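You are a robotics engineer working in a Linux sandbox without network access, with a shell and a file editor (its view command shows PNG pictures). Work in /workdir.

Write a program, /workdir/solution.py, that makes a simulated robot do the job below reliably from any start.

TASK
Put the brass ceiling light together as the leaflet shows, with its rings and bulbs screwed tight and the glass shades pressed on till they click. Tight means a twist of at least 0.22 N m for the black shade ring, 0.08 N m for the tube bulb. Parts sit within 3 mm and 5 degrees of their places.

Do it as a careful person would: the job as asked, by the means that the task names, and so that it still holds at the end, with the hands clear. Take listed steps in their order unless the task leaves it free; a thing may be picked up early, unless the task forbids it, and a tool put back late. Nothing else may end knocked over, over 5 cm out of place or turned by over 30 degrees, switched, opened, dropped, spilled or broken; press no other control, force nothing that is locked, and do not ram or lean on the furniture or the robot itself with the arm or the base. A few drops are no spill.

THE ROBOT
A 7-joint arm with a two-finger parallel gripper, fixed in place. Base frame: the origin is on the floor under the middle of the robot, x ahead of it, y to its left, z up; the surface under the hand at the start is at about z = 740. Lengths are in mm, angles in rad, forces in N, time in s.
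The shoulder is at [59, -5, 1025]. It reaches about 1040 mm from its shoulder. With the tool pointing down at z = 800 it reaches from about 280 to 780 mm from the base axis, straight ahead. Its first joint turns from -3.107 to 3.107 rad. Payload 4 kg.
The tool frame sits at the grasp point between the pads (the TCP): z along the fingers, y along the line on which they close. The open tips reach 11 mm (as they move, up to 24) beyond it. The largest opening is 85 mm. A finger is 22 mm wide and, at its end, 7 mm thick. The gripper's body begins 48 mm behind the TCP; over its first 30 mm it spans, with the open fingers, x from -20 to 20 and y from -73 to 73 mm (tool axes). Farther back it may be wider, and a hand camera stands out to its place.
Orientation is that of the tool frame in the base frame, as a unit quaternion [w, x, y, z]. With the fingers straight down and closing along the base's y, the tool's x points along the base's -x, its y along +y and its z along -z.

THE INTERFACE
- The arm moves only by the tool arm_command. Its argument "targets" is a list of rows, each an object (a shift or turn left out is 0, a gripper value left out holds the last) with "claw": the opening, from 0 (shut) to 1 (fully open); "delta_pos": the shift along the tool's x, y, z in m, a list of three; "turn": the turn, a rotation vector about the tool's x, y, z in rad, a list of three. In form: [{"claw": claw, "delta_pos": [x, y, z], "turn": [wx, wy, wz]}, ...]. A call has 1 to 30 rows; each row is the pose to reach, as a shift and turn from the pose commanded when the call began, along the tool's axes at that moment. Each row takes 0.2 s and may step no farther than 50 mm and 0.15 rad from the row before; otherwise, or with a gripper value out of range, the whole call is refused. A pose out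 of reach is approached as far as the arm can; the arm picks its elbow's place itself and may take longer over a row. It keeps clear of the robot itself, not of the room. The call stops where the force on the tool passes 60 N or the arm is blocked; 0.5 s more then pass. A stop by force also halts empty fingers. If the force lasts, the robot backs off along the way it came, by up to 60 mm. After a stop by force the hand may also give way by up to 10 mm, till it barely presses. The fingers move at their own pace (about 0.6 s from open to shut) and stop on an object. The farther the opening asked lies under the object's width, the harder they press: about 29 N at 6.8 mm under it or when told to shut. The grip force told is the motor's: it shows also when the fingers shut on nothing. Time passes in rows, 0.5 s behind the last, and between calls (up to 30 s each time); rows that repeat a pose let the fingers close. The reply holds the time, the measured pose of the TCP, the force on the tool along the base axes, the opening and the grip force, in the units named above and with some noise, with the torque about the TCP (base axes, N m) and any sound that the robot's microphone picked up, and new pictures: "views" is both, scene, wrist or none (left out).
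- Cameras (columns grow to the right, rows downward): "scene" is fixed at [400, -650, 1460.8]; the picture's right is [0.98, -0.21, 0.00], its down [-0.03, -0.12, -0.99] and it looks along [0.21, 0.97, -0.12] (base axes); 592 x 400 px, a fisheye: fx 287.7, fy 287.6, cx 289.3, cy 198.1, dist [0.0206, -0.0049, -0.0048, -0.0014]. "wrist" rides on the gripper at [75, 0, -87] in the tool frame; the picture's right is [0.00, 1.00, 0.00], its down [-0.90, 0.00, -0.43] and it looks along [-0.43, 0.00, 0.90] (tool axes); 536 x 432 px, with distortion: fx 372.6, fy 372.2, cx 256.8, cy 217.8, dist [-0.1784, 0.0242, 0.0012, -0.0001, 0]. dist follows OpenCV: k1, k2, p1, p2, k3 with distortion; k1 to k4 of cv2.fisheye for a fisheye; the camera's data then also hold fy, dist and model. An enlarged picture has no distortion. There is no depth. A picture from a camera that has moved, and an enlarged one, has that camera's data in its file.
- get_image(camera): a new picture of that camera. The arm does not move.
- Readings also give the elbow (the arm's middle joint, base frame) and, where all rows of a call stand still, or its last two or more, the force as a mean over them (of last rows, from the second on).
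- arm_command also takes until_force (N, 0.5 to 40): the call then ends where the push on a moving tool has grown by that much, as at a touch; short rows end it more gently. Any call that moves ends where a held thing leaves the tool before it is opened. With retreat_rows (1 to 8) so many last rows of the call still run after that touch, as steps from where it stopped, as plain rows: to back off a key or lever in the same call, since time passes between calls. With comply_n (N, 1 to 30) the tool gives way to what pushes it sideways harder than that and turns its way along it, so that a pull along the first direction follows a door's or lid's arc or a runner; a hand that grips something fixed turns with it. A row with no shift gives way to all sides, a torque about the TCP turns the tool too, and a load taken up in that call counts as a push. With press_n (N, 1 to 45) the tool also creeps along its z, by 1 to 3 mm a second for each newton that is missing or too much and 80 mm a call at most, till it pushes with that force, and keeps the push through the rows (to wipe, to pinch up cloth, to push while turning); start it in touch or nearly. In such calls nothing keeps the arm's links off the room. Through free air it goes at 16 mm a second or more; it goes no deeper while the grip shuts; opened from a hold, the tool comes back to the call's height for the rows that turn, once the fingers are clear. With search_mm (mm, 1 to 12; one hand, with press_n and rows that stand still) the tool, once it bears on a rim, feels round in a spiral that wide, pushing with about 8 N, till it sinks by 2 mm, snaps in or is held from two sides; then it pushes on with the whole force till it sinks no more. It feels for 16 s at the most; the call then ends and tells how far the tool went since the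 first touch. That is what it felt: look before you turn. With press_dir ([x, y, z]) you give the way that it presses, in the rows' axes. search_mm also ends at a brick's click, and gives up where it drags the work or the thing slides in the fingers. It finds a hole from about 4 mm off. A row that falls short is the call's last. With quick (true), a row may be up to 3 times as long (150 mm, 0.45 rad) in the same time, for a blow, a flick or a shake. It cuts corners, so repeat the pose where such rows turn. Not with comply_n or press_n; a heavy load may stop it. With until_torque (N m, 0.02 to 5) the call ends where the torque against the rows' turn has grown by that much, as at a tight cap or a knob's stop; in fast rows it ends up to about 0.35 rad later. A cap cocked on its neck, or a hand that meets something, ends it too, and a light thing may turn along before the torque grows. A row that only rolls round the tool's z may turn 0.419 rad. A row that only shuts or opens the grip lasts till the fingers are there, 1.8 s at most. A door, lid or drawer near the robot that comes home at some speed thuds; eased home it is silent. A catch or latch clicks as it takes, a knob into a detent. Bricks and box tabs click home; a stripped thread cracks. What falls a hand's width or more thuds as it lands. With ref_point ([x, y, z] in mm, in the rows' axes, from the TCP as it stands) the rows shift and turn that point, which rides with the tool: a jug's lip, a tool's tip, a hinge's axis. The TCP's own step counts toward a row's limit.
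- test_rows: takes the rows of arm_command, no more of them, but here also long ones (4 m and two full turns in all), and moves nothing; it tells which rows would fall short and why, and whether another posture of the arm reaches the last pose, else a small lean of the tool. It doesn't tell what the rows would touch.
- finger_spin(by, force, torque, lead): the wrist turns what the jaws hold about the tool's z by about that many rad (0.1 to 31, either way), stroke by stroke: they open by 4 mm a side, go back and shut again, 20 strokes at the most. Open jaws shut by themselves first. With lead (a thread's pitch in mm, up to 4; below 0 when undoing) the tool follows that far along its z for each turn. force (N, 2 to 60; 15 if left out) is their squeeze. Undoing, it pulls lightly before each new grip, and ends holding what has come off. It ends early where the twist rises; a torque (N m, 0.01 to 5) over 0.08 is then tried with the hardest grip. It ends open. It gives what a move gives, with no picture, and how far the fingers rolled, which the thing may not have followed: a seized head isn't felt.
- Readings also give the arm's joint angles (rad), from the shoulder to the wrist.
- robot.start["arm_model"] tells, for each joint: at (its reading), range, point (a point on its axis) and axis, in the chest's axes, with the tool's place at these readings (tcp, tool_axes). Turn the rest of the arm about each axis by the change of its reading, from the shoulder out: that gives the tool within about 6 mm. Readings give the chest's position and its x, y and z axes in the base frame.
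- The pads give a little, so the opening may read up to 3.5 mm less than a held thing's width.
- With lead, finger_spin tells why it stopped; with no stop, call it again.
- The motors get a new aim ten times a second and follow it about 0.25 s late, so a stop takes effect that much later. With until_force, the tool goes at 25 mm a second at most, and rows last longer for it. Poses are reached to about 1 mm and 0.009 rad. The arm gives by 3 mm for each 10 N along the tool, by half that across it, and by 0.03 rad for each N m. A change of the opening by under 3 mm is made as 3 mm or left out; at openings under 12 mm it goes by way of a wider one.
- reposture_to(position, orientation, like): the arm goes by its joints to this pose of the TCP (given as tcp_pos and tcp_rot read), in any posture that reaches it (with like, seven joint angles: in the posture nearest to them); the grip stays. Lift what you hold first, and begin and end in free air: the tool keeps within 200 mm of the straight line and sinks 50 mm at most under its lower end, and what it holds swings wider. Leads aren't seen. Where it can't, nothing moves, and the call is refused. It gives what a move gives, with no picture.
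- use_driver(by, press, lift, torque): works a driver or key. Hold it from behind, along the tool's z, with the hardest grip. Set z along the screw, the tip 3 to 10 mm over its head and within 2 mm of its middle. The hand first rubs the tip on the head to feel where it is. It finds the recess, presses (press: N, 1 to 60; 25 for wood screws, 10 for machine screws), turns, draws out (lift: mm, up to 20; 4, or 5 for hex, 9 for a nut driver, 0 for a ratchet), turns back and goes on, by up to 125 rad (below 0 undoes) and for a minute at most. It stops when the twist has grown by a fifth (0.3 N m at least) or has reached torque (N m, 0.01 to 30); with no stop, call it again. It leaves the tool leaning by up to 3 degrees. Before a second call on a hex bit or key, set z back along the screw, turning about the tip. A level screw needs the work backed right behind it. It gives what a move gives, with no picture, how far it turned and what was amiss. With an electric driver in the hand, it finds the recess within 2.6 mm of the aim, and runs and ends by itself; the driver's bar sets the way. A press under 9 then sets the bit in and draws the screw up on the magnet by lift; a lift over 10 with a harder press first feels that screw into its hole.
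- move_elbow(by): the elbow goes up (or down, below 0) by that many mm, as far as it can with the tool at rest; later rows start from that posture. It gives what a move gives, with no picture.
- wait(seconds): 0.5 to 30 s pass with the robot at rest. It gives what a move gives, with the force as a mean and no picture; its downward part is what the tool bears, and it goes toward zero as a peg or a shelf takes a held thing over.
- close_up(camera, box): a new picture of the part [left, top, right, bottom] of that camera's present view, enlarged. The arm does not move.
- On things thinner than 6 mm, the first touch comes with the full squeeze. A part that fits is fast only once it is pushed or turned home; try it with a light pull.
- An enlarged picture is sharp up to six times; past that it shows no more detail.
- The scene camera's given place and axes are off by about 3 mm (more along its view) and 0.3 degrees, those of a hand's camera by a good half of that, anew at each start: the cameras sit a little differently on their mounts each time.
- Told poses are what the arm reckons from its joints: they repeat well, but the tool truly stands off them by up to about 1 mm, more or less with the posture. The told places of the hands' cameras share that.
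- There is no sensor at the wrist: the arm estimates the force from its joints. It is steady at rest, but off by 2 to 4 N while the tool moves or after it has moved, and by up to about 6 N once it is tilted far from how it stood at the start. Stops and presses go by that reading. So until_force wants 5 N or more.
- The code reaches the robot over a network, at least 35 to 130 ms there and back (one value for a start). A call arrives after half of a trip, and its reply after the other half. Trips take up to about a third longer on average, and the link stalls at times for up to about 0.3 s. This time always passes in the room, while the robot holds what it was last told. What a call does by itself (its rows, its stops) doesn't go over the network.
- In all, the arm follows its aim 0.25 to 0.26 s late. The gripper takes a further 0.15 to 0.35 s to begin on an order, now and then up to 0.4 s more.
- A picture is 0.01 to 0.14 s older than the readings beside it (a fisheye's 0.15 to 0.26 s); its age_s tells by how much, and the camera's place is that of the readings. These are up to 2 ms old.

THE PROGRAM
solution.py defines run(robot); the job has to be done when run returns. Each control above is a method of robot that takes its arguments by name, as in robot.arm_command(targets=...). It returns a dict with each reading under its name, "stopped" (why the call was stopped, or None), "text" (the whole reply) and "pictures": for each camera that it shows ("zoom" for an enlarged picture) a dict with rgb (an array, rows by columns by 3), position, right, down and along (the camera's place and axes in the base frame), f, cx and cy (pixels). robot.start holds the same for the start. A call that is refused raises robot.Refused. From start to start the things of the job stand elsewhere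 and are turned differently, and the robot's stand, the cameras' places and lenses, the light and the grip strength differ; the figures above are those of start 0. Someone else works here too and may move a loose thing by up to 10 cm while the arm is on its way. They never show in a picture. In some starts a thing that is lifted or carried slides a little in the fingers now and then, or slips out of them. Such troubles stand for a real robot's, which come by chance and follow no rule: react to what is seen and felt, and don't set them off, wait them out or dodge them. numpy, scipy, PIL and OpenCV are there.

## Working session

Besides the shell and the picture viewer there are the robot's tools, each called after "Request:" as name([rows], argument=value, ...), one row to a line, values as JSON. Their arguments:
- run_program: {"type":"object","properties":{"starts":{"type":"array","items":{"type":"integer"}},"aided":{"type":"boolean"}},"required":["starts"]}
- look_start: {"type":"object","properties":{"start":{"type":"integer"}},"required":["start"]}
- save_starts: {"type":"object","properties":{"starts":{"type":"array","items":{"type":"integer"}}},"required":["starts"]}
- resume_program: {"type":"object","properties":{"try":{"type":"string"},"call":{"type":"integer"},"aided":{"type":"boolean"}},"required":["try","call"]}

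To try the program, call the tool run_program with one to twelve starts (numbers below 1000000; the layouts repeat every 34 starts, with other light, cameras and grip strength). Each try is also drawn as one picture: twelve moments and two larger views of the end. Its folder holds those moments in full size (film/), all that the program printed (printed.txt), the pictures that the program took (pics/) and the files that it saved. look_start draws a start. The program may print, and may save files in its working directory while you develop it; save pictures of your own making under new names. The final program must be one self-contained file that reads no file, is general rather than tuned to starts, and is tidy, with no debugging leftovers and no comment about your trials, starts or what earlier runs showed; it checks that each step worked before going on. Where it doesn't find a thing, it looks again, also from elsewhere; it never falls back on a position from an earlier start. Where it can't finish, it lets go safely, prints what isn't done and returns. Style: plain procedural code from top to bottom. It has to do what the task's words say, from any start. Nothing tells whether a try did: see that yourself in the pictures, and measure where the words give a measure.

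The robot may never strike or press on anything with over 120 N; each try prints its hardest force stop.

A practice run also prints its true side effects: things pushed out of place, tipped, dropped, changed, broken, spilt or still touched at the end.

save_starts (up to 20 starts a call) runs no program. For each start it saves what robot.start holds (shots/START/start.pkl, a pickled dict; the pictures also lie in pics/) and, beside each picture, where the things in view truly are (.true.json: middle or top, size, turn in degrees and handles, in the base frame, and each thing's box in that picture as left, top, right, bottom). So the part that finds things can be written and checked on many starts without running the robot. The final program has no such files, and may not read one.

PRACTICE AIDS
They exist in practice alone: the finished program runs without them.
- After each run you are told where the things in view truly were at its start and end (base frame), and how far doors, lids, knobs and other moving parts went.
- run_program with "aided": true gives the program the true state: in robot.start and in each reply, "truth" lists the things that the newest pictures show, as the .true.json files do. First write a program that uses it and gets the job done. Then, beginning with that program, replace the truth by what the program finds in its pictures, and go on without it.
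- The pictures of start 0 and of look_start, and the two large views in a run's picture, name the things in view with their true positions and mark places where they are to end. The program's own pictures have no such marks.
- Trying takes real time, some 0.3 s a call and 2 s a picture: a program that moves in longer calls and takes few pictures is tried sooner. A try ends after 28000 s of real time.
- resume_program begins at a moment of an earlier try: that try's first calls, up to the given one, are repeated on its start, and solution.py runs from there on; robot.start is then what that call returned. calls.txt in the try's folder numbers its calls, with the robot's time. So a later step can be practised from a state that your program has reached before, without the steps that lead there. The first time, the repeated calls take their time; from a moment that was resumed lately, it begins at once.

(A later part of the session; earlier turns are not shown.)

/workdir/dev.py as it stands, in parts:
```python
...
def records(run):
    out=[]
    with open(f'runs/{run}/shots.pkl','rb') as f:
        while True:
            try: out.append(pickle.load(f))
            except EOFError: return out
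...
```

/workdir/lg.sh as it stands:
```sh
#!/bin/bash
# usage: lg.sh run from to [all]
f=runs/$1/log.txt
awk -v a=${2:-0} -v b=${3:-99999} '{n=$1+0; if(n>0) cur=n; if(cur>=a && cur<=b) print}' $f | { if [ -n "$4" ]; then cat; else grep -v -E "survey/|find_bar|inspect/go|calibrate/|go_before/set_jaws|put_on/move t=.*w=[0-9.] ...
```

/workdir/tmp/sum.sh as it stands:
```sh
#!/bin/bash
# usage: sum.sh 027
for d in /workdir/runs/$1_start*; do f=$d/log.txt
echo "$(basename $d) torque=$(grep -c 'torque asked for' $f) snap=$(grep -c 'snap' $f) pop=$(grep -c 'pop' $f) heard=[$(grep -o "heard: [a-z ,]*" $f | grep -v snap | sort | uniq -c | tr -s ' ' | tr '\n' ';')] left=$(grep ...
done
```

Request:
run_program(starts=[357,358,359,360,361,362,363,365,366,369,372,373])

```text
start 357: the program ran to its end; ended at 1501 s after 428 calls; force stops 0; side effects: none; picture: runs/030_start357/film.png
truly, at the start (base frame, mm): brass light bar middle [523.0, 28.0, 779.0], turned -90.0 degrees; brass shade gallery middle [383.0, -182.0, 747.0], turned 150.0 degrees; brass shade gallery middle [618.0, 60.0, 747.0], turned -74.0 degrees; brass shade gallery middle [392.0, -8.0, 747.0], turned -58.0 degrees; black shade ring middle [361.0, -93.0, 746.0], turned -105.0 degrees; tube bulb middle [399.0, 129.0, 752.0], turned -49.0 degrees; green glass shade middle [384.0, 345.0, 769.0], turned 123.0 degrees; black shade ring middle [631.0, -52.0, 746.0], turned 1.0 degrees; tube bulb middle [629.0, 175.0, 752.0], turned -3.0 degrees; green glass shade middle [545.0, -306.0, 769.0], turned 111.0 degrees; black shade ring middle [495.0, -191.0, 746.0], turned 123.0 degrees; tube bulb middle [558.0, 363.0, 752.0], turned -149.0 degrees; green glass shade middle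 [703.0, -218.0, 769.0], turned -66.0 degrees; ceiling light leaflet middle [806.0, 71.0, 873.0], turned -92.0 degrees
truly, at the end (base frame, mm): brass light bar middle [524.0, 27.0, 779.0], turned -90.0 degrees; brass shade gallery middle [523.0, 28.0, 787.0], turned 180.0 degrees; brass shade gallery middle [524.0, 142.0, 787.0], turned -48.0 degrees; brass shade gallery middle [524.0, -88.0, 787.0], turned -46.0 degrees; black shade ring middle [523.0, 142.0, 801.0], turned -59.0 degrees; tube bulb middle [524.0, 27.0, 841.0], turned 135.0 degrees; green glass shade middle [523.0, 142.0, 849.0], turned 150.0 degrees; black shade ring middle [524.0, 27.0, 801.0], turned 14.0 degrees; tube bulb middle [524.0, -88.0, 841.0], turned -106.0 degrees; green glass shade middle [524.0, 27.0, 849.0], turned 128.0 degrees; black shade ring middle [524.0, -88.0, 801.0], turned 139.0 degrees; tube bulb middle [523.0, 142.0, 841.0], turned 156.0 degrees; green glass shade middle [524.0, -88.0, 849.0], turned -152.0 degrees; ceiling light leaflet middle [806.0, 71.0, 873.0], turned -92.0 degrees; bulb rack middle [560.0, 265.0, 753.0], turned -90.0 degrees
The ceiling light is put together.

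start 358: the program ran to its end; ended at 1529 s after 454 calls; force stops 0; side effects: none; picture: runs/030_start358/film.png
truly, at the start (base frame, mm): brass light bar middle [535.0, 120.0, 779.0], turned -90.0 degrees; brass shade gallery middle [652.0, -55.0, 747.0], turned 80.0 degrees; brass shade gallery middle [679.0, -168.0, 747.0], turned -169.0 degrees; brass shade gallery middle [579.0, 461.0, 747.0], turned -12.0 degrees; black shade ring middle [364.0, 271.0, 746.0], turned 105.0 degrees; tube bulb middle [356.0, 133.0, 752.0], turned 104.0 degrees; green glass shade middle [381.0, 382.0, 769.0], turned -24.0 degrees; black shade ring middle [424.0, 141.0, 746.0], turned 178.0 degrees; tube bulb middle [643.0, 91.0, 752.0], turned -155.0 degrees; green glass shade middle [478.0, -139.0, 769.0], turned -36.0 degrees; black shade ring middle [648.0, 167.0, 746.0], turned -6.0 degrees; tube bulb middle [468.0, 460.0, 752.0], turned -83.0 degrees; green glass shade middle [414.0, 8.0, 769.0], turned -2.0 degrees; bulb rack middle [560.0, 365.0, 753.0], turned -90.0 degrees
truly, at the end (base frame, mm): brass light bar middle [535.0, 122.0, 779.0], turned -90.0 degrees; brass shade gallery middle [535.0, 7.0, 787.0], turned 101.0 degrees; brass shade gallery middle [535.0, 122.0, 787.0], turned -154.0 degrees; brass shade gallery middle [535.0, 237.0, 787.0], turned 11.0 degrees; black shade ring middle [535.0, 237.0, 801.0], turned 110.0 degrees; tube bulb middle [535.0, 7.0, 841.0], turned -123.0 degrees; green glass shade middle [535.0, 7.0, 849.0], turned -100.0 degrees; black shade ring middle [535.0, 122.0, 801.0], turned 141.0 degrees; tube bulb middle [535.0, 237.0, 841.0], turned 134.0 degrees; green glass shade middle [535.0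, 122.0, 849.0], turned 150.0 degrees; black shade ring middle [535.0, 7.0, 801.0], turned 147.0 degrees; tube bulb middle [535.0, 122.0, 841.0], turned 156.0 degrees; green glass shade middle [535.0, 237.0, 849.0], turned 128.0 degrees; bulb rack middle [560.0, 365.0, 753.0], turned -90.0 degrees; ceiling light leaflet middle [834.0, 183.0, 873.0], turned -94.0 degrees
The ceiling light is put together.

start 359: the program ran to its end; ended at 1809 s after 542 calls; force stops 0; side effects: none; picture: runs/030_start359/film.png
truly, at the start (base frame, mm): brass light bar middle [505.0, 205.0, 779.0], turned -95.0 degrees; brass shade gallery middle [614.0, 60.0, 747.0], turned 20.0 degrees; brass shade gallery middle [326.0, 200.0, 747.0], turned -178.0 degrees; brass shade gallery middle [321.0, 445.0, 747.0], turned -119.0 degrees; black shade ring middle [625.0, 296.0, 746.0], turned 38.0 degrees; tube bulb middle [621.0, 372.0, 752.0], turned 156.0 degrees; green glass shade middle [441.0, 593.0, 769.0], turned -70.0 degrees; black shade ring middle [382.0, 329.0, 746.0], turned 150.0 degrees; tube bulb middle [401.0, 527.0, 752.0], turned -175.0 degrees; green glass shade middle [489.0, -95.0, 769.0], turned 136.0 degrees; black shade ring middle [397.0, 26.0, 746.0], turned -180.0 degrees; tube bulb middle [740.0, 535.0, 752.0], turned -134.0 degrees; green glass shade middle [721.0, -80.0, 769.0], turned 129.0 degrees
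truly, at the end (base frame, mm): brass light bar middle [504.0, 204.0, 779.0], turned -95.0 degrees; brass shade gallery middle [494.0, 89.0, 787.0], turned 30.0 degrees; brass shade gallery middle [515.0, 318.0, 787.0], turned 141.0 degrees; brass shade gallery middle [505.0, 203.0, 787.0], turned -128.0 degrees; black shade ring middle [515.0, 318.0, 801.0], turned 47.0 degrees; tube bulb middle [504.0, 204.0, 841.0], turned 146.0 degrees; green glass shade middle [504.0, 204.0, 849.0], turned 136.0 degrees; black shade ring middle [504.0, 204.0, 801.0], turned 96.0 degrees; tube bulb middle [494.0, 89.0, 841.0], turned 133.0 degrees; green glass shade middle [494.0, 89.0, 849.0], turned -96.0 degrees; black shade ring middle [494.0, 89.0, 801.0], turned 150.0 degrees; tube bulb middle [515.0, 318.0, 841.0], turned -157.0 degrees; green glass shade middle [515.0, 318.0, 849.0], turned 151.0 degrees; bulb rack middle [560.0, 465.0, 753.0], turned -90.0 degrees; ceiling light leaflet middle [850.0, 263.0, 873.0], turned -94.0 degrees
The ceiling light is put together.

start 360: the program ran to its end; ended at 1772 s after 525 calls; force stops 0; side effects: none; picture: runs/030_start360/film.png
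truly, at the start (base frame, mm): brass light bar middle [635.0, 120.0, 779.0], turned -90.0 degrees; brass shade gallery middle [802.0, -205.0, 747.0], turned -171.0 degrees; brass shade gallery middle [463.0, 38.0, 747.0], turned 4.0 degrees; brass shade gallery middle [447.0, 453.0, 747.0], turned -109.0 degrees; black shade ring middle [518.0, 241.0, 746.0], turned -170.0 degrees; tube bulb middle [759.0, 224.0, 752.0], turned 113.0 degrees; green glass shade middle [683.0, 496.0, 769.0], turned -71.0 degrees; black shade ring middle [425.0, 227.0, 746.0], turned -33.0 degrees; tube bulb middle [540.0, 107.0, 752.0], turned -92.0 degrees; green glass shade middle [493.0, -60.0, 769.0], turned -98.0 degrees; black shade ring middle [499.0, -154.0, 746.0], turned -86.0 degrees; tube bulb middle [474.0, 336.0, 752.0], turned -147.0 degrees; green glass shade middle [683.0, -203.0, 769.0], turned -157.0 degrees
truly, at the end (base frame, mm): brass light bar middle [625.0, 130.0, 779.0], turned -92.0 degrees; brass shade gallery middle [629.0, 245.0, 787.0], turned -109.0 degrees; brass shade gallery middle [620.0, 15.0, 787.0], turned 3.0 degrees; brass shade gallery middle [625.0, 131.0, 787.0], turned -110.0 degrees; black shade ring middle [625.0, 130.0, 801.0], turned 165.0 degrees; tube bulb middle [629.0, 245.0, 841.0], turned 122.0 degrees; green glass shade middle [621.0, 15.0, 849.0], turned 85.0 degrees; black shade ring middle [629.0, 245.0, 801.0], turned -14.0 degrees; tube bulb middle [621.0, 15.0, 841.0], turned -99.0 degrees; green glass shade middle [629.0, 245.0, 849.0], turned -180.0 degrees; black shade ring middle [621.0, 15.0, 801.0], turned -54.0 degrees; tube bulb middle [625.0, 130.0, 841.0], turned 123.0 degrees; green glass shade middle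 [625.0, 130.0, 849.0], turned 155.0 degrees; bulb rack middle [660.0, 365.0, 753.0], turned -90.0 degrees; ceiling light leaflet middle [934.0, 225.0, 873.0], turned -96.0 degrees
The ceiling light is put together.

start 361: the program ran to its end; ended at 1425 s after 420 calls; force stops 0; side effects: none; picture: runs/030_start361/film.png
truly, at the start (base frame, mm): brass light bar middle [585.0, -30.0, 779.0], turned -90.0 degrees; brass shade gallery middle [499.0, -230.0, 747.0], turned -92.0 degrees; brass shade gallery middle [435.0, -41.0, 747.0], turned -29.0 degrees; brass shade gallery middle [703.0, 16.0, 747.0], turned 13.0 degrees; black shade ring middle [488.0, 106.0, 746.0], turned -175.0 degrees; tube bulb middle [402.0, 103.0, 752.0], turned 81.0 degrees; green glass shade middle [596.0, 378.0, 769.0], turned -45.0 degrees; black shade ring middle [412.0, -287.0, 746.0], turned -50.0 degrees; tube bulb middle [557.0, 293.0, 752.0], turned 3.0 degrees; green glass shade middle [828.0, -272.0, 769.0], turned 111.0 degrees; black shade ring middle [698.0, -309.0, 746.0], turned -7.0 degrees; tube bulb middle [706.0, 121.0, 752.0], turned 57.0 degrees; green glass shade middle [704.0, -116.0, 769.0], turned 7.0 degrees; bulb rack middle [610.0, 215.0, 753.0], turned -90.0 degrees
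truly, at the end (base frame, mm): brass light bar middle [585.0, -28.0, 779.0], turned -90.0 degrees; brass shade gallery middle [584.0, -143.0, 787.0], turned -74.0 degrees; brass shade gallery middle [585.0, 87.0, 787.0], turned 18.0 degrees; brass shade gallery middle [584.0, -28.0, 787.0], turned 33.0 degrees; black shade ring middle [585.0, -28.0, 801.0], turned 139.0 degrees; tube bulb middle [585.0, 87.0, 841.0], turned 114.0 degrees; green glass shade middle [585.0, 87.0, 849.0], turned 158.0 degrees; black shade ring middle [584.0, -143.0, 801.0], turned -49.0 degrees; tube bulb middle [584.0, -143.0, 841.0], turned -104.0 degrees; green glass shade middle [585.0, -28.0, 849.0], turned 129.0 degrees; black shade ring middle [585.0, 87.0, 801.0], turned 67.0 degrees; tube bulb middle [585.0, -28.0, 841.0], turned -145.0 degrees; green glass shade middle [584.0, -143.0, 849.0], turned -106.0 degrees; bulb rack middle [610.0, 215.0, 753.0], turned -90.0 degrees; ceiling light leaflet middle [882.0, 43.0, 873.0], turned -84.0 degrees
The ceiling light is put together.

start 362: the program ran to its end; ended at 1636 s after 497 calls; force stops 0; side effects: none; picture: runs/030_start362/film.png
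truly, at the start (base frame, mm): brass light bar middle [574.0, 16.0, 779.0], turned 95.0 degrees; brass shade gallery middle [466.0, -81.0, 747.0], turned -90.0 degrees; brass shade gallery middle [381.0, 339.0, 747.0], turned -179.0 degrees; brass shade gallery middle [447.0, 186.0, 747.0], turned 118.0 degrees; black shade ring middle [789.0, 378.0, 746.0], turned -136.0 degrees; tube bulb middle [598.0, 233.0, 752.0], turned 171.0 degrees; green glass shade middle [466.0, 347.0, 769.0], turned 166.0 degrees; black shade ring middle [716.0, 128.0, 746.0], turned -166.0 degrees; tube bulb middle [415.0, 70.0, 752.0], turned -74.0 degrees; green glass shade middle [688.0, -211.0, 769.0], turned 89.0 degrees; black shade ring middle [408.0, -185.0, 746.0], turned -104.0 degrees; tube bulb middle [561.0, 414.0, 752.0], turned -14.0 degrees; green glass shade middle [562.0, -245.0, 769.0], turned 6.0 degrees
truly, at the end (base frame, mm): brass light bar middle [575.0, 16.0, 779.0], turned 95.0 degrees; brass shade gallery middle [575.0, 17.0, 787.0], turned -53.0 degrees; brass shade gallery middle [585.0, -98.0, 787.0], turned 95.0 degrees; brass shade gallery middle [565.0, 131.0, 787.0], turned 87.0 degrees; black shade ring middle [565.0, 131.0, 801.0], turned 165.0 degrees; tube bulb middle [565.0, 131.0, 841.0], turned 125.0 degrees; green glass shade middle [575.0, 16.0, 849.0], turned -55.0 degrees; black shade ring middle [584.0, -99.0, 801.0], turned -164.0 degrees; tube bulb middle [575.0, 16.0, 841.0], turned -115.0 degrees; green glass shade middle [584.0, -99.0, 849.0], turned -112.0 degrees; black shade ring middle [575.0, 16.0, 801.0], turned -55.0 degrees; tube bulb middle [584.0, -99.0, 841.0], turned -144.0 degrees; green glass shade middle [565.0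, 131.0, 849.0], turned -176.0 degrees; ceiling light leaflet middle [857.0, 96.0, 873.0], turned -91.0 degrees; bulb rack middle [610.0, 315.0, 753.0], turned -90.0 degrees
The ceiling light is put together.

start 363: the program ran to its end; ended at 1739 s after 550 calls; force stops 0; side effects: none; picture: runs/030_start363/film.png
truly, at the start (base frame, mm): brass light bar middle [516.0, 109.0, 779.0], turned -85.0 degrees; brass shade gallery middle [407.0, -119.0, 747.0], turned 4.0 degrees; brass shade gallery middle [671.0, 46.0, 747.0], turned -167.0 degrees; brass shade gallery middle [372.0, 434.0, 747.0], turned 67.0 degrees; black shade ring middle [338.0, 316.0, 746.0], turned -98.0 degrees; tube bulb middle [633.0, 176.0, 752.0], turned -8.0 degrees; green glass shade middle [545.0, 487.0, 769.0], turned -101.0 degrees; black shade ring middle [412.0, 93.0, 746.0], turned -158.0 degrees; tube bulb middle [738.0, 361.0, 752.0], turned -21.0 degrees; green glass shade middle [602.0, -199.0, 769.0], turned -162.0 degrees; black shade ring middle [422.0, 159.0, 746.0], turned 4.0 degrees; tube bulb middle [390.0, 217.0, 752.0], turned 32.0 degrees; green glass shade middle [649.0, -68.0, 769.0], turned 128.0 degrees; bulb rack middle [560.0, 365.0, 753.0], turned -90.0 degrees
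truly, at the end (base frame, mm): brass light bar middle [517.0, 112.0, 779.0], turned -85.0 degrees; brass shade gallery middle [527.0, -3.0, 787.0], turned 20.0 degrees; brass shade gallery middle [517.0, 112.0, 787.0], turned -144.0 degrees; brass shade gallery middle [506.0, 226.0, 787.0], turned 63.0 degrees; black shade ring middle [517.0, 112.0, 801.0], turned -112.0 degrees; tube bulb middle [507.0, 226.0, 841.0], turned 136.0 degrees; green glass shade middle [517.0, 112.0, 849.0], turned 161.0 degrees; black shade ring middle [527.0, -3.0, 801.0], turned -170.0 degrees; tube bulb middle [527.0, -3.0, 841.0], turned -101.0 degrees; green glass shade middle [507.0, 226.0, 849.0], turned 157.0 degrees; black shade ring middle [507.0, 226.0, 801.0], turned -8.0 degrees; tube bulb middle [517.0, 112.0, 841.0], turned 155.0 degrees; green glass shade middle [527.0, -3.0, 849.0], turned -99.0 degrees; bulb rack middle [560.0, 365.0, 753.0], turned -90.0 degrees; ceiling light leaflet middle [850.0, 85.0, 873.0], turned -92.0 degrees
The ceiling light is put together.

start 365: the program ran to its end; ended at 1497 s after 421 calls; force stops 0; side effects: none; picture: runs/030_start365/film.png
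truly, at the start (base frame, mm): brass light bar middle [587.0, -36.0, 779.0], turned 71.0 degrees; brass shade gallery middle [414.0, -237.0, 747.0], turned 82.0 degrees; brass shade gallery middle [315.0, 69.0, 747.0], turned -145.0 degrees; brass shade gallery middle [439.0, -34.0, 747.0], turned -10.0 degrees; black shade ring middle [340.0, -13.0, 746.0], turned 161.0 degrees; tube bulb middle [802.0, 178.0, 752.0], turned 163.0 degrees; green glass shade middle [566.0, 315.0, 769.0], turned -75.0 degrees; black shade ring middle [474.0, -329.0, 746.0], turned 73.0 degrees; tube bulb middle [368.0, 281.0, 752.0], turned -34.0 degrees; green glass shade middle [585.0, -296.0, 769.0], turned -153.0 degrees; black shade ring middle [407.0, -354.0, 746.0], turned 103.0 degrees; tube bulb middle [426.0, 63.0, 752.0], turned 49.0 degrees; green glass shade middle [418.0, -119.0, 769.0], turned -123.0 degrees
truly, at the end (base frame, mm): brass light bar middle [587.0, -36.0, 779.0], turned 71.0 degrees; brass shade gallery middle [588.0, -36.0, 787.0], turned 97.0 degrees; brass shade gallery middle [625.0, 73.0, 787.0], turned 159.0 degrees; brass shade gallery middle [552.0, -145.0, 787.0], turned 2.0 degrees; black shade ring middle [624.0, 73.0, 801.0], turned -170.0 degrees; tube bulb middle [624.0, 73.0, 841.0], turned 158.0 degrees; green glass shade middle [624.0, 73.0, 849.0], turned 131.0 degrees; black shade ring middle [551.0, -145.0, 801.0], turned 72.0 degrees; tube bulb middle [587.0, -36.0, 841.0], turned 130.0 degrees; green glass shade middle [587.0, -36.0, 849.0], turned 141.0 degrees; black shade ring middle [587.0, -36.0, 801.0], turned 144.0 degrees; tube bulb middle [551.0, -145.0, 841.0], turned -118.0 degrees; green glass shade middle [551.0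, -145.0, 849.0], turned -108.0 degrees; ceiling light leaflet middle [844.0, -106.0, 873.0], turned -87.0 degrees; bulb rack middle [560.0, 215.0, 753.0], turned -90.0 degrees
The ceiling light is put together.

start 366: the program ran to its end; ended at 1578 s after 470 calls; force stops 0; side effects: none; picture: runs/030_start366/film.png
truly, at the start (base frame, mm): brass light bar middle [509.0, -57.0, 779.0], turned -93.0 degrees; brass shade gallery middle [507.0, -318.0, 747.0], turned 33.0 degrees; brass shade gallery middle [670.0, -153.0, 747.0], turned -137.0 degrees; brass shade gallery middle [381.0, 306.0, 747.0], turned -137.0 degrees; black shade ring middle [398.0, 99.0, 746.0], turned -106.0 degrees; tube bulb middle [707.0, 279.0, 752.0], turned 9.0 degrees; green glass shade middle [395.0, 200.0, 769.0], turned 105.0 degrees; black shade ring middle [336.0, -245.0, 746.0], turned 163.0 degrees; tube bulb middle [369.0, -56.0, 752.0], turned -36.0 degrees; green glass shade middle [353.0, -324.0, 769.0], turned 83.0 degrees; black shade ring middle [604.0, 95.0, 746.0], turned -167.0 degrees; tube bulb middle [483.0, 345.0, 752.0], turned -164.0 degrees; green glass shade middle [397.0, -198.0, 769.0], turned 7.0 degrees; bulb rack middle [560.0, 215.0, 753.0], turned -90.0 degrees
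truly, at the end (base frame, mm): brass light bar middle [513.0, -59.0, 779.0], turned -94.0 degrees; brass shade gallery middle [506.0, -173.0, 787.0], turned 60.0 degrees; brass shade gallery middle [514.0, -59.0, 787.0], turned -103.0 degrees; brass shade gallery middle [521.0, 56.0, 787.0], turned -171.0 degrees; black shade ring middle [513.0, -59.0, 801.0], turned -155.0 degrees; tube bulb middle [513.0, -59.0, 841.0], turned 127.0 degrees; green glass shade middle [506.0, -174.0, 849.0], turned -151.0 degrees; black shade ring middle [505.0, -173.0, 801.0], turned 158.0 degrees; tube bulb middle [505.0, -173.0, 841.0], turned -105.0 degrees; green glass shade middle [521.0, 56.0, 849.0], turned 101.0 degrees; black shade ring middle [521.0, 56.0, 801.0], turned -177.0 degrees; tube bulb middle [521.0, 56.0, 841.0], turned 107.0 degrees; green glass shade middle [513.0, -59.0, 849.0], turned -145.0 degrees; bulb rack middle [560.0, 215.0, 753.0], turned -90.0 degrees; ceiling light leaflet middle [857.0, 7.0, 873.0], turned -96.0 degrees
The ceiling light is put together.

start 369: the program ran to its end; ended at 1931 s after 626 calls; force stops 0; side effects: none; picture: runs/030_start369/film.png
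truly, at the start (base frame, mm): brass light bar middle [515.0, 44.0, 779.0], turned -89.0 degrees; brass shade gallery middle [365.0, -140.0, 747.0], turned 60.0 degrees; brass shade gallery middle [411.0, 91.0, 747.0], turned -124.0 degrees; brass shade gallery middle [367.0, 329.0, 747.0], turned -164.0 degrees; black shade ring middle [338.0, 247.0, 746.0], turned 171.0 degrees; tube bulb middle [401.0, 194.0, 752.0], turned -100.0 degrees; green glass shade middle [637.0, 185.0, 769.0], turned -16.0 degrees; black shade ring middle [632.0, -67.0, 746.0], turned -102.0 degrees; tube bulb middle [325.0, 113.0, 752.0], turned -92.0 degrees; green glass shade middle [318.0, -15.0, 769.0], turned -10.0 degrees; black shade ring middle [616.0, 75.0, 746.0], turned -33.0 degrees; tube bulb middle [446.0, 408.0, 752.0], turned 162.0 degrees; green glass shade middle [580.0, -231.0, 769.0], turned -122.0 degrees; bulb rack middle [560.0, 315.0, 753.0], turned -90.0 degrees
truly, at the end (base frame, mm): brass light bar middle [514.0, 46.0, 779.0], turned -89.0 degrees; brass shade gallery middle [514.0, -68.0, 787.0], turned 74.0 degrees; brass shade gallery middle [513.0, 161.0, 787.0], turned -104.0 degrees; brass shade gallery middle [514.0, 47.0, 787.0], turned 159.0 degrees; black shade ring middle [515.0, -69.0, 801.0], turned 123.0 degrees; tube bulb middle [514.0, 46.0, 841.0], turned 137.0 degrees; green glass shade middle [513.0, 161.0, 849.0], turned 168.0 degrees; black shade ring middle [514.0, 46.0, 801.0], turned -77.0 degrees; tube bulb middle [515.0, -69.0, 841.0], turned -104.0 degrees; green glass shade middle [513.0, 47.0, 849.0], turned 130.0 degrees; black shade ring middle [513.0, 161.0, 801.0], turned -44.0 degrees; tube bulb middle [513.0,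 161.0, 841.0], turned 128.0 degrees; green glass shade middle [515.0, -69.0, 849.0], turned -114.0 degrees; ceiling light leaflet middle [817.0, -24.0, 873.0], turned -90.0 degrees; bulb rack middle [560.0, 315.0, 753.0], turned -90.0 degrees
Not done: a shade is on its socket but not fast. Still to mount: nothing.

start 372: the program ran to its end; ended at 1589 s after 457 calls; force stops 0; side effects: none; picture: runs/030_start372/film.png
truly, at the start (base frame, mm): brass light bar middle [635.0, 120.0, 779.0], turned -90.0 degrees; brass shade gallery middle [456.0, 109.0, 747.0], turned 14.0 degrees; brass shade gallery middle [771.0, 52.0, 747.0], turned -18.0 degrees; brass shade gallery middle [514.0, 258.0, 747.0], turned -5.0 degrees; black shade ring middle [519.0, 419.0, 746.0], turned -158.0 degrees; tube bulb middle [457.0, 369.0, 752.0], turned 103.0 degrees; green glass shade middle [688.0, 463.0, 769.0], turned -38.0 degrees; black shade ring middle [574.0, -126.0, 746.0], turned 115.0 degrees; tube bulb middle [591.0, 448.0, 752.0], turned -123.0 degrees; green glass shade middle [512.0, -22.0, 769.0], turned -91.0 degrees; black shade ring middle [497.0, -187.0, 746.0], turned 159.0 degrees; tube bulb middle [794.0, 286.0, 752.0], turned -102.0 degrees; green glass shade middle [708.0, -124.0, 769.0], turned -101.0 degrees; bulb rack middle [660.0, 365.0, 753.0], turned -90.0 degrees
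truly, at the end (base frame, mm): brass light bar middle [636.0, 120.0, 779.0], turned -90.0 degrees; brass shade gallery middle [637.0, 5.0, 787.0], turned 29.0 degrees; brass shade gallery middle [637.0, 235.0, 787.0], turned -17.0 degrees; brass shade gallery middle [637.0, 120.0, 787.0], turned -39.0 degrees; black shade ring middle [636.0, 235.0, 801.0], turned -165.0 degrees; tube bulb middle [636.0, 120.0, 841.0], turned 121.0 degrees; green glass shade middle [636.0, 5.0, 849.0], turned -109.0 degrees; black shade ring middle [636.0, 120.0, 801.0], turned 104.0 degrees; tube bulb middle [636.0, 5.0, 841.0], turned 172.0 degrees; green glass shade middle [636.0, 235.0, 849.0], turned -172.0 degrees; black shade ring middle [636.0, 5.0, 801.0], turned 155.0 degrees; tube bulb middle [636.0, 235.0, 841.0], turned 141.0 degrees; green glass shade middle [636.0, 120.0, 849.0], turned 155.0 degrees; bulb rack middle [660.0, 365.0, 753.0], turned -90.0 degrees; ceiling light leaflet middle [932.0, 231.0, 873.0], turned -87.0 degrees
The ceiling light is put together.

start 373: the program ran to its end; ended at 1593 s after 479 calls; force stops 0; side effects: none; picture: runs/030_start373/film.png
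truly, at the start (base frame, mm): brass light bar middle [535.0, 320.0, 779.0], turned -90.0 degrees; brass shade gallery middle [375.0, 180.0, 747.0], turned 96.0 degrees; brass shade gallery middle [595.0, 40.0, 747.0], turned 86.0 degrees; brass shade gallery middle [372.0, 616.0, 747.0], turned -170.0 degrees; black shade ring middle [643.0, 661.0, 746.0], turned -17.0 degrees; tube bulb middle [432.0, 289.0, 752.0], turned -94.0 degrees; green glass shade middle [389.0, 470.0, 769.0], turned 1.0 degrees; black shade ring middle [640.0, 347.0, 746.0], turned 107.0 degrees; tube bulb middle [468.0, 408.0, 752.0], turned -70.0 degrees; green glass shade middle [635.0, 193.0, 769.0], turned 147.0 degrees; black shade ring middle [443.0, 42.0, 746.0], turned -102.0 degrees; tube bulb middle [638.0, 510.0, 752.0], turned -8.0 degrees; green glass shade middle [712.0, 35.0, 769.0], turned 18.0 degrees
truly, at the end (base frame, mm): brass light bar middle [535.0, 321.0, 779.0], turned -90.0 degrees; brass shade gallery middle [534.0, 436.0, 787.0], turned 102.0 degrees; brass shade gallery middle [534.0, 206.0, 787.0], turned 122.0 degrees; brass shade gallery middle [534.0, 321.0, 787.0], turned 167.0 degrees; black shade ring middle [535.0, 206.0, 801.0], turned -72.0 degrees; tube bulb middle [535.0, 321.0, 841.0], turned -177.0 degrees; green glass shade middle [535.0, 321.0, 849.0], turned -168.0 degrees; black shade ring middle [535.0, 436.0, 801.0], turned 118.0 degrees; tube bulb middle [535.0, 436.0, 841.0], turned -151.0 degrees; green glass shade middle [535.0, 436.0, 849.0], turned 161.0 degrees; black shade ring middle [535.0, 321.0, 801.0], turned -111.0 degrees; tube bulb middle [535.0, 206.0, 841.0], turned -73.0 degrees; green glass shade middle [535.0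, 206.0, 849.0], turned -69.0 degrees; ceiling light leaflet middle [807.0, 402.0, 873.0], turned -91.0 degrees; bulb rack middle [566.0, 582.0, 753.0], turned -90.0 degrees
The ceiling light is put together.
```

```bash
cd /workdir; tmp/sum.sh 030; W=170 ./lg.sh 030_start369 330 640 | grep -v "check_bar\|measure_seat/inspect"
```

```text
030_start357 torque=6 snap=3 pop=0 heard=[] left=0 refused=1 surveys=1 takeoff=1 laydown=0 probes=0 cpu 64.875500238
030_start358 torque=6 snap=3 pop=0 heard=[] left=0 refused=2 surveys=2 takeoff=1 laydown=0 probes=0 cpu 91.758507048
030_start359 torque=6 snap=3 pop=0 heard=[] left=0 refused=2 surveys=2 takeoff=3 laydown=1 probes=0 cpu 101.32820459
030_start360 torque=6 snap=3 pop=0 heard=[] left=0 refused=6 surveys=1 takeoff=4 laydown=0 probes=0 cpu 71.876043686
030_start361 torque=6 snap=3 pop=0 heard=[] left=0 refused=0 surveys=1 takeoff=1 laydown=0 probes=4 cpu 63.778215894
030_start362 torque=6 snap=3 pop=0 heard=[] left=0 refused=2 surveys=1 takeoff=3 laydown=0 probes=2 cpu 69.855560044
030_start363 torque=6 snap=3 pop=0 heard=[] left=1 refused=2 surveys=2 takeoff=3 laydown=0 probes=10 cpu 93.744275978
030_start365 torque=6 snap=3 pop=0 heard=[] left=0 refused=1 surveys=1 takeoff=1 laydown=1 probes=0 cpu 69.657268211
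030_start366 torque=6 snap=4 pop=1 heard=[ 1 heard: pop;] left=0 refused=2 surveys=1 takeoff=1 laydown=2 probes=2 cpu 70.479059506
030_start369 torque=6 snap=3 pop=1 heard=[ 1 heard: pop;] left=0 refused=0 surveys=3 takeoff=3 laydown=2 probes=0 cpu 117.063613871
030_start372 torque=6 snap=3 pop=0 heard=[] left=0 refused=3 surveys=1 takeoff=2 laydown=0 probes=0 cpu 68.45612932099999
030_start373 torque=6 snap=3 pop=0 heard=[] left=0 refused=2 surveys=1 takeoff=2 laydown=0 probes=2 cpu 75.143441967
 330 press t=1244 p=[514.2, 162.0, 880.7] F=[-5.3, -4.5, 38.6] w=56.4 {'press_n': 38} 
 331 press t=1246 p=[512.9, 162.2, 881.0] F=[4.2, -1.3, 1.7] w=56.4 {'press_n': 2} 
 332 press/set_jaws t=1247 p=[512.0, 161.7, 879.7] F=[0.8, -1.7, 0.0] w=85.2 
 333 press/move t=1248 p=[511.5, 162.5, 953.2] F=[2.2, -2.0, -0.9] w=85.2 
seat shade 47.7 0.5 0.61
 345 take_off/lift/grip/move t=1279 p=[511.2, 162.4, 836.4] F=[2.6, -1.5, 3.5] w=78.5 uf8 
 346 take_off/lift/grip/set_jaws t=1280 p=[511.3, 162.2, 836.6] F=[2.4, -1.8, 1.9] w=57.1 
 347 take_off/lift/move t=1286 p=[511.4, 162.2, 952.9] F=[2.6, -4.1, 0.7] w=57.1 uf12 
 357 put_on/move t=1312 p=[511.2, 162.1, 887.2] F=[3.2, -3.2, 1.8] w=57.1 uf7 
 358 put_on/move t=1315 p=[510.9, 161.8, 862.8] F=[3.5, -2.9, 3.7] w=56.9 uf7 TOUCH r12
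underside shade 51.5 (0, 0)
 359 put_on/let_go/set_jaws t=1316 p=[511.0, 161.8, 862.8] F=[3.6, -2.6, 2.9] w=75.1 
 360 put_on/let_go/move t=1317 p=[459.0, 192.6, 862.7] F=[4.6, -3.0, 1.6] w=75.1 
 361 press/reach_around/set_jaws t=1318 p=[459.0, 192.6, 862.6] F=[4.5, -3.2, 1.4] w=82.3 
 366 press/reach_around/move t=1329 p=[511.2, 162.3, 888.3] F=[0.9, -1.6, 2.5] w=82.3 uf8 
 367 press/set_jaws t=1331 p=[511.1, 162.4, 888.6] F=[1.7, -2.6, 3.1] w=56.9 
 368 press t=1333 p=[511.6, 162.3, 887.9] F=[1.4, -2.9, 14.9] w=56.9 {'press_n': 15} 
 369 press t=1335 p=[512.2, 161.2, 885.8] F=[-1.4, -5.9, 24.6] w=56.9 {'press_n': 25} ['mean force: [-1.2, -5.32, 22.9]', 'heard: snap']
 370 press t=1337 p=[512.2, 161.2, 885.8] F=[4.8, -3.5, 2.0] w=56.9 {'press_n': 2} 
 371 press/set_jaws t=1339 p=[511.8, 160.8, 885.8] F=[1.1, -1.1, 1.2] w=85.2 
 372 press/move t=1341 p=[511.3, 164.0, 952.8] F=[0.3, -0.3, 1.6] w=85.2 
seat shade 47.2 0.58 0.64
 379 pick/look t=1358 p=[546.4, -205.0, 866.1] F=[1.4, -0.1, 1.0] w=78.0 
 382 pick/lift/grip/move t=1364 p=[572.8, -226.6, 772.1] F=[2.1, -0.9, 2.6] w=78.0 uf8 
 383 pick/lift/grip/set_jaws t=1366 p=[573.2, -225.8, 771.9] F=[0.4, -1.8, 2.1] w=57.1 
 384 pick/lift/move t=1370 p=[573.3, -226.4, 852.1] F=[1.0, -3.7, -3.2] w=57.1 uf12 
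 390 put_on/move t=1385 p=[512.5, -70.8, 883.8] F=[1.4, -2.2, -0.6] w=57.1 uf7 
 391 put_on/move t=1387 p=[513.4, -71.9, 860.5] F=[4.3, -1.7, -0.5] w=57.1 uf7 TOUCH r10
underside shade 53.1 (0, 0)
 392 put_on/let_go/set_jaws t=1388 p=[513.1, -71.3, 861.3] F=[3.5, -1.7, 0.9] w=75.6 
 393 put_on/let_go/move t=1390 p=[502.8, -127.1, 881.8] F=[2.4, -1.3, -0.1] w=75.6 
 394 press/reach_around/set_jaws t=1390 p=[502.8, -127.1, 881.8] F=[2.3, -1.4, -0.1] w=82.3 
 398 press/reach_around/move t=1400 p=[513.4, -67.8, 887.9] F=[-0.4, -0.4, 2.1] w=82.3 uf8 
 399 press/set_jaws t=1401 p=[513.4, -68.4, 888.2] F=[0.7, -0.1, 0.8] w=57.6 
 400 press t=1404 p=[514.7, -68.1, 887.6] F=[-4.6, -1.2, 15.1] w=57.6 {'press_n': 15} 
 401 press t=1406 p=[515.2, -68.5, 886.0] F=[-3.1, 0.8, 25.4] w=57.6 {'press_n': 25} ['mean force: [-3.7, 0.41, 23.3]', 'heard: snap']
 402 press t=1408 p=[512.9, -67.9, 886.1] F=[1.4, -0.9, 2.5] w=57.6 {'press_n': 2} ['mean force: [0.88, -0.97, 4.75]', 'heard: pop']
 403 press/set_jaws t=1409 p=[513.1, -67.8, 887.3] F=[3.6, -0.4, 0.8] w=84.7 
 404 press/move t=1410 p=[513.9, -67.6, 952.3] F=[1.4, -1.1, -2.3] w=84.7 
seat shade 45.9 0.6 0.64
 414 take_off/lift/grip/move t=1439 p=[513.7, -67.5, 860.7] F=[2.7, -1.3, 2.5] w=78.0 uf8 
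 415 take_off/lift/grip/set_jaws t=1440 p=[513.8, -67.6, 861.1] F=[3.8, -2.3, 2.3] w=56.9 
 416 take_off/lift/move t=1446 p=[513.7, -67.5, 977.5] F=[3.7, -3.3, -0.9] w=56.9 uf12 
 424 put_on/move t=1468 p=[513.6, -67.9, 862.8] F=[2.6, -3.2, 1.4] w=56.9 uf7 
 425 put_on/move t=1471 p=[514.1, -68.2, 838.5] F=[3.9, -2.5, 2.3] w=56.9 uf7 TOUCH r11
underside shade 51.7 (0, 0)
 426 put_on/let_go/set_jaws t=1472 p=[514.1, -68.2, 838.5] F=[3.9, -2.6, 2.6] w=74.9 
 427 put_on/let_go/move t=1473 p=[467.3, -106.6, 838.3] F=[3.4, -4.2, 2.4] w=74.9 
 428 press/reach_around/set_jaws t=1474 p=[467.5, -106.5, 838.4] F=[3.0, -3.6, 3.4] w=82.8 
 435 press/reach_around/move t=1491 p=[514.0, -67.9, 887.8] F=[0.5, -1.1, -0.5] w=82.8 uf8 
 436 press/set_jaws t=1493 p=[514.1, -67.9, 887.8] F=[1.9, -1.7, 0.2] w=56.4 
 437 press t=1495 p=[515.1, -68.2, 887.8] F=[-0.4, -1.3, 12.7] w=56.4 {'press_n': 15} 
 438 press t=1497 p=[515.5, -68.4, 885.7] F=[-3.8, -2.2, 24.1] w=56.4 {'press_n': 25} 
 439 press t=1499 p=[516.6, -69.2, 881.0] F=[-2.8, 1.3, 30.1] w=56.4 {'press_n': 32} 
 440 press t=1501 p=[516.7, -69.2, 880.8] F=[-2.8, 0.7, 36.5] w=56.4 {'press_n': 38} 
 441 press t=1503 p=[515.0, -68.2, 880.9] F=[3.9, -2.0, 2.4] w=56.4 {'press_n': 2} 
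 442 press/set_jaws t=1505 p=[513.8, -67.7, 879.8] F=[-0.1, -1.3, 2.3] w=85.2 
 443 press/move t=1506 p=[513.3, -68.0, 953.4] F=[2.1, 0.1, -0.8] w=85.2 
seat shade 43.1 0.58 0.63
 455 take_off/lift/grip/move t=1537 p=[512.8, -67.6, 835.8] F=[0.9, -4.4, 2.7] w=78.5 uf8 
 456 take_off/lift/grip/set_jaws t=1538 p=[512.7, -67.9, 835.7] F=[0.4, -4.4, 2.6] w=57.1 
 457 take_off/lift/move t=1544 p=[512.7, -68.0, 952.6] F=[3.6, -3.7, -0.3] w=57.1 uf12 
 467 put_on/move t=1570 p=[513.4, -69.0, 888.9] F=[3.1, -3.3, 0.6] w=57.1 uf7 
 468 put_on/move t=1573 p=[513.3, -68.8, 863.3] F=[4.7, -4.5, 3.2] w=57.1 uf7 TOUCH r11
underside shade 51.1 (0, 0)
 469 put_on/let_go/set_jaws t=1574 p=[512.9, -67.9, 863.4] F=[4.5, -2.5, 1.8] w=75.1 
 470 put_on/let_go/move t=1575 p=[466.6, -106.7, 863.4] F=[4.6, -2.4, -0.1] w=75.1 
 471 press/reach_around/set_jaws t=1576 p=[466.2, -106.2, 863.3] F=[2.5, -3.5, 1.1] w=82.3 
 476 press/reach_around/move t=1587 p=[512.7, -68.3, 887.8] F=[2.4, -1.1, 2.9] w=82.3 uf8 
 477 press/set_jaws t=1589 p=[512.7, -68.4, 887.9] F=[1.4, -1.8, 2.9] w=57.1 
 478 press t=1591 p=[513.4, -68.1, 887.5] F=[-1.6, -1.5, 14.4] w=57.1 {'press_n': 15} 
 479 press t=1594 p=[513.7, -69.0, 886.2] F=[-1.8, -1.5, 23.8] w=57.1 {'press_n': 25} ['mean force: [-2.13, -1.78, 23.03]', 'heard: snap']
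 480 press t=1596 p=[513.2, -69.2, 886.2] F=[4.1, -3.9, 2.0] w=57.1 {'press_n': 2} 
 481 press/set_jaws t=1597 p=[512.9, -68.1, 885.7] F=[1.8, -1.5, 1.6] w=85.2 
 482 press/move t=1598 p=[512.3, -67.8, 953.5] F=[1.3, -1.7, 0.9] w=85.2 
seat shade 46.0 0.58 0.65
 489 pick/look t=1615 p=[341.0, -17.1, 870.6] F=[1.6, -0.1, 2.0] w=78.5 
 492 pick/lift/grip/move t=1622 p=[323.3, -14.9, 772.0] F=[2.0, -0.8, 2.9] w=78.5 uf8 
 493 pick/lift/grip/set_jaws t=1623 p=[323.5, -15.0, 772.3] F=[1.8, -0.1, 2.5] w=57.1 
 494 pick/lift/move t=1627 p=[324.0, -15.3, 853.0] F=[0.3, 0.1, -3.6] w=57.1 uf12 
 498 lay_down/inspect/look t=1633 p=[434.2, -203.0, 1069.2] F=[1.4, -1.8, -1.5] w=57.1 
 500 lay_down/move t=1647 p=[466.8, -211.9, 772.1] F=[-1.5, -0.3, 1.4] w=57.1 uf7 TOUCH r23
 501 lay_down/let_go/set_jaws t=1648 p=[466.9, -212.0, 772.1] F=[-1.0, -0.5, 1.5] w=75.6 
 502 lay_down/let_go/move t=1649 p=[456.5, -210.5, 831.2] F=[1.6, -0.5, 0.1] w=75.6 
 505 pick/look t=1654 p=[479.0, -214.1, 872.7] F=[1.0, -1.8, -0.2] w=78.5 
 508 pick/lift/grip/move t=1661 p=[478.4, -209.7, 772.3] F=[2.0, -0.9, 0.4] w=78.5 uf8 
 509 pick/lift/grip/set_jaws t=1663 p=[478.1, -210.2, 772.6] F=[0.1, -1.5, 3.1] w=56.9 
 510 pick/lift/move t=1666 p=[479.0, -209.9, 852.8] F=[1.5, -3.2, -2.6] w=56.9 uf12 
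 512 lay_down/inspect/look t=1670 p=[466.8, -241.3, 1068.7] F=[3.5, -1.8, -0.3] w=56.9 
 514 lay_down/move t=1684 p=[608.4, -190.8, 772.7] F=[0.6, -2.0, 2.8] w=56.9 uf7 TOUCH r23
 515 lay_down/let_go/set_jaws t=1686 p=[608.4, -190.9, 772.7] F=[1.3, -2.8, 2.9] w=75.1 
 516 lay_down/let_go/move t=1687 p=[608.2, -190.6, 833.1] F=[1.3, -0.8, 0.5] w=74.9 
 549 pick/look t=1750 p=[516.1, -183.6, 846.5] F=[2.0, -2.9, 1.7] w=78.0 
 552 pick/lift/grip/move t=1758 p=[582.2, -193.4, 772.1] F=[2.5, -2.0, 0.2] w=78.0 uf8 
 553 pick/lift/grip/set_jaws t=1760 p=[582.2, -193.5, 771.8] F=[3.3, -1.3, 1.6] w=57.1 
 554 pick/lift/move t=1764 p=[582.7, -193.4, 851.9] F=[3.1, -1.8, -2.3] w=57.1 uf12 
 560 put_on/move t=1782 p=[510.4, 49.4, 904.2] F=[1.8, -4.1, 1.2] w=57.1 uf7 
 561 put_on/move t=1785 p=[510.6, 48.4, 878.0] F=[5.0, -3.0, 1.1] w=57.1 uf7 TOUCH r12
underside shade 50.5 (0, 0)
 562 put_on/let_go/set_jaws t=1786 p=[510.5, 48.4, 878.0] F=[4.8, -3.0, 1.8] w=75.6 
 563 put_on/let_go/move t=1787 p=[470.5, 71.4, 916.2] F=[3.6, -1.7, 0.4] w=75.6 
 564 press/reach_around/set_jaws t=1789 p=[470.7, 71.6, 916.2] F=[3.8, -1.9, 0.3] w=82.3 
 569 press/reach_around/move t=1800 p=[513.0, 47.1, 887.8] F=[2.4, -0.1, 2.3] w=82.3 uf8 
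 570 press/set_jaws t=1802 p=[512.8, 47.1, 887.4] F=[1.4, -0.6, 1.8] w=56.9 
 571 press t=1804 p=[513.1, 47.2, 887.4] F=[-2.7, -1.1, 14.6] w=56.9 {'press_n': 15} 
 572 press t=1806 p=[513.3, 47.0, 886.7] F=[-6.8, -1.5, 24.5] w=56.9 {'press_n': 25} 
 573 press t=1808 p=[514.8, 47.3, 879.8] F=[-3.0, -4.1, 34.3] w=56.4 {'press_n': 32} 
 574 press t=1810 p=[514.9, 47.3, 879.8] F=[-7.5, -2.8, 37.9] w=56.4 {'press_n': 38} 
 575 press t=1813 p=[513.7, 47.4, 880.0] F=[3.4, 0.0, 3.1] w=56.4 {'press_n': 2} 
 576 press/set_jaws t=1814 p=[512.8, 46.9, 879.0] F=[0.5, -0.8, -0.1] w=85.2 
 577 press/move t=1816 p=[512.8, 47.6, 952.7] F=[1.1, -0.6, 1.5] w=85.2 
seat shade 44.7 0.61 0.6
 582 press/reach_around/set_jaws t=1829 p=[481.9, 49.8, 1057.7] F=[1.3, -1.2, 1.1] w=82.3 
 584 press/reach_around/move t=1836 p=[512.8, 47.1, 886.2] F=[1.9, -3.0, 0.6] w=82.3 uf8 
 585 press/set_jaws t=1838 p=[512.7, 47.0, 886.3] F=[2.5, -2.5, 0.9] w=56.4 
 586 press t=1840 p=[514.0, 47.1, 885.9] F=[-0.5, -2.5, 14.6] w=56.4 {'press_n': 15} 
 587 press t=1842 p=[514.0, 47.0, 885.8] F=[-3.3, -2.8, 24.8] w=56.4 {'press_n': 25} 
 588 press t=1844 p=[514.2, 47.0, 879.6] F=[-7.6, -1.1, 33.1] w=56.4 {'press_n': 32} 
 589 press t=1846 p=[514.3, 47.1, 879.5] F=[-6.9, -0.9, 39.8] w=56.4 {'press_n': 38} 
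 590 press t=1849 p=[513.0, 46.5, 880.0] F=[1.1, -1.8, 2.1] w=56.4 {'press_n': 2} 
 591 press/set_jaws t=1850 p=[513.1, 46.5, 880.1] F=[1.0, -2.2, 2.5] w=85.2 
 592 press/move t=1851 p=[512.6, 47.6, 951.9] F=[2.8, -2.0, -0.3] w=85.2 
seat shade 46.5 0.57 0.72
 597 press/reach_around/set_jaws t=1861 p=[543.4, 56.5, 1057.6] F=[-0.3, 0.0, 1.6] w=82.1 
 599 press/reach_around/move t=1873 p=[513.1, 47.2, 885.7] F=[0.7, -1.2, 2.8] w=82.1 uf8 
 600 press/set_jaws t=1874 p=[513.2, 47.0, 885.9] F=[1.4, -0.7, 3.2] w=56.4 
 601 press t=1876 p=[514.1, 47.0, 885.7] F=[-0.2, -0.1, 15.8] w=56.4 {'press_n': 15} 
 602 press t=1879 p=[514.1, 47.0, 885.6] F=[-2.6, -1.8, 25.1] w=56.4 {'press_n': 25} 
 603 press t=1881 p=[515.3, 47.0, 880.3] F=[-4.5, -1.8, 32.1] w=56.4 {'press_n': 32} 
 604 press t=1883 p=[515.3, 47.0, 880.2] F=[-7.2, -2.2, 39.0] w=56.4 {'press_n': 38} 
 605 press t=1885 p=[514.2, 47.6, 880.4] F=[2.1, -0.9, 3.1] w=56.4 {'press_n': 2} 
 606 press/set_jaws t=1886 p=[512.8, 46.9, 879.4] F=[0.2, -1.0, 0.5] w=85.2 
 607 press/move t=1888 p=[513.0, 47.2, 951.5] F=[2.2, -1.5, 0.6] w=85.2 
seat shade 45.3 0.61 0.6
 612 press/reach_around/set_jaws t=1901 p=[482.0, 50.6, 1057.8] F=[0.4, -2.0, 0.9] w=82.3 
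 614 press/reach_around/move t=1908 p=[513.5, 46.9, 885.9] F=[2.5, -1.9, 1.5] w=82.3 uf8 
 615 press/set_jaws t=1910 p=[513.0, 46.7, 886.8] F=[3.9, -0.6, 1.8] w=56.4 
 616 press t=1912 p=[513.8, 47.0, 886.7] F=[0.8, -0.4, 13.8] w=56.4 {'press_n': 15} 
 617 press t=1914 p=[514.1, 47.0, 886.5] F=[-2.8, -0.1, 26.0] w=56.4 {'press_n': 25} 
 618 press t=1916 p=[514.3, 46.9, 879.6] F=[-5.9, -1.8, 30.0] w=56.4 {'press_n': 32} 
 619 press t=1919 p=[514.3, 47.0, 879.5] F=[-7.5, -2.6, 40.5] w=56.4 {'press_n': 38} 
 620 press t=1921 p=[513.1, 46.4, 879.7] F=[1.8, -1.0, 1.0] w=56.4 {'press_n': 2} 
 621 press/set_jaws t=1922 p=[513.1, 46.5, 879.7] F=[1.6, -1.2, 0.8] w=85.2 
 622 press/move t=1924 p=[512.6, 47.4, 950.6] F=[0.8, -0.9, -0.3] w=85.2 
seat shade 46.3 0.6 0.72
cpu 117.063613871
```

```bash
cd /workdir && python3 - <<'E'
exec(open('dev.py').read())
for run in ('030_start360','030_start366'):
    last=None
    for r in records(run):
        b=r['state']['bar']
        if b is not None and 'check_bar' not in r['who'] and ('pick' in r['who'] or 'measure' in r['who']):
            if last is None or np.linalg.norm(b['c']-last)>1.2: print(run,r['n'],r['who'],b['c'],round(math.degrees(b['yaw']),1))
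            last=b['c']
E
W=150 ./lg.sh 030_start363 0 640 | grep -E "underside|left|survey|lay_down|slid|REFUSED|seat " | head -70
```

```text
030_start360 37 mount_three/take_part/pick/look [634.03 119.02 740.03] 90.1
030_start360 523 fasten/measure_seat/inspect/look [623.85 129.24 740.03] 87.8
030_start366 37 mount_three/take_part/pick/look [511.33 -57.61 739.71] 86.8
030_start366 181 mount_three/take_part/pick/look [514.09 -59.45 739.71] 86.5
underside gallery 40.7 (0, 0)
seat gallery 38.3 0.5 -0.07
 64 travel t=156 p=[482.8, -75.7, 893.7] F=[-1.6, 1.2, 0.4] w=35.1 STOP the held thing left the tool; the commanded pose is now the measured one 
seat gallery 45.6 0.34 -0.12
seat gallery 31.7 0.32 -0.05
seat gallery 45.4 0.34 -0.12
underside gallery 40.4 (0, 0)
seat gallery 38.5 0.57 -0.02
underside gallery 40.4 (0, 0)
seat gallery 42.5 0.53 -0.08
underside ring 63.2 (0, 0)
seat ring 53.1 0.73 0.7
underside ring 62.9 (0, 0)
seat ring 53.2 0.73 0.78
underside ring 63.0 (0, 0)
seat ring 55.3 0.72 0.78
underside bulb 77.1 (0, 0)
underside bulb 78.9 (2.5, 0)
underside bulb 68.6 (-2.5, 0)
seat bulb 61.2 0.55 0.44
underside bulb 68.0 (0, 0)
seat bulb 59.3 0.6 0.68
underside bulb 69.5 (0, 0)
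seat bulb 59.4 0.54 0.58
underside shade 48.7 (0, 0)
seat shade 43.9 0.55 0.59
 360 travel REFUSED reposture_to it found no way ther [ 517.73 114.91 1013. ] [0.96 0.78 0. 2.25 1.66 1.57 0.01] from [ 1.21 0.96 0.2 1.59 1.15 1.61 -
underside shade 62.2 (0, 0)
underside shade 61.9 (2.5, 0)
underside shade 62.3 (-2.5, 0)
underside shade 62.3 (0, 2.5)
underside shade 62.3 (0, -2.5)
seat shade 46.5 0.59 0.65
underside shade 50.7 (0, 0)
seat shade 46.2 0.54 0.59
underside shade 62.6 (0, 0)
underside shade 62.3 (2.5, 0)
underside shade 57.6 (-2.5, 0)
underside shade 57.9 (0, 2.5)
underside shade 57.9 (0, -2.5)
seat shade 46.8 0.56 0.63
underside shade 49.0 (0, 0)
seat shade 45.6 0.55 0.59
 526 travel REFUSED reposture_to it found no way ther [ 507.18 229.93 1016.7 ] [1.13 0.82 0. 1.94 1.48 1.59 0.29] from [ 1.21 0.96 0.2 1.59 1.16 1.61 
underside shade 51.8 (0, 0)
seat shade 47.6 0.56 0.6
```

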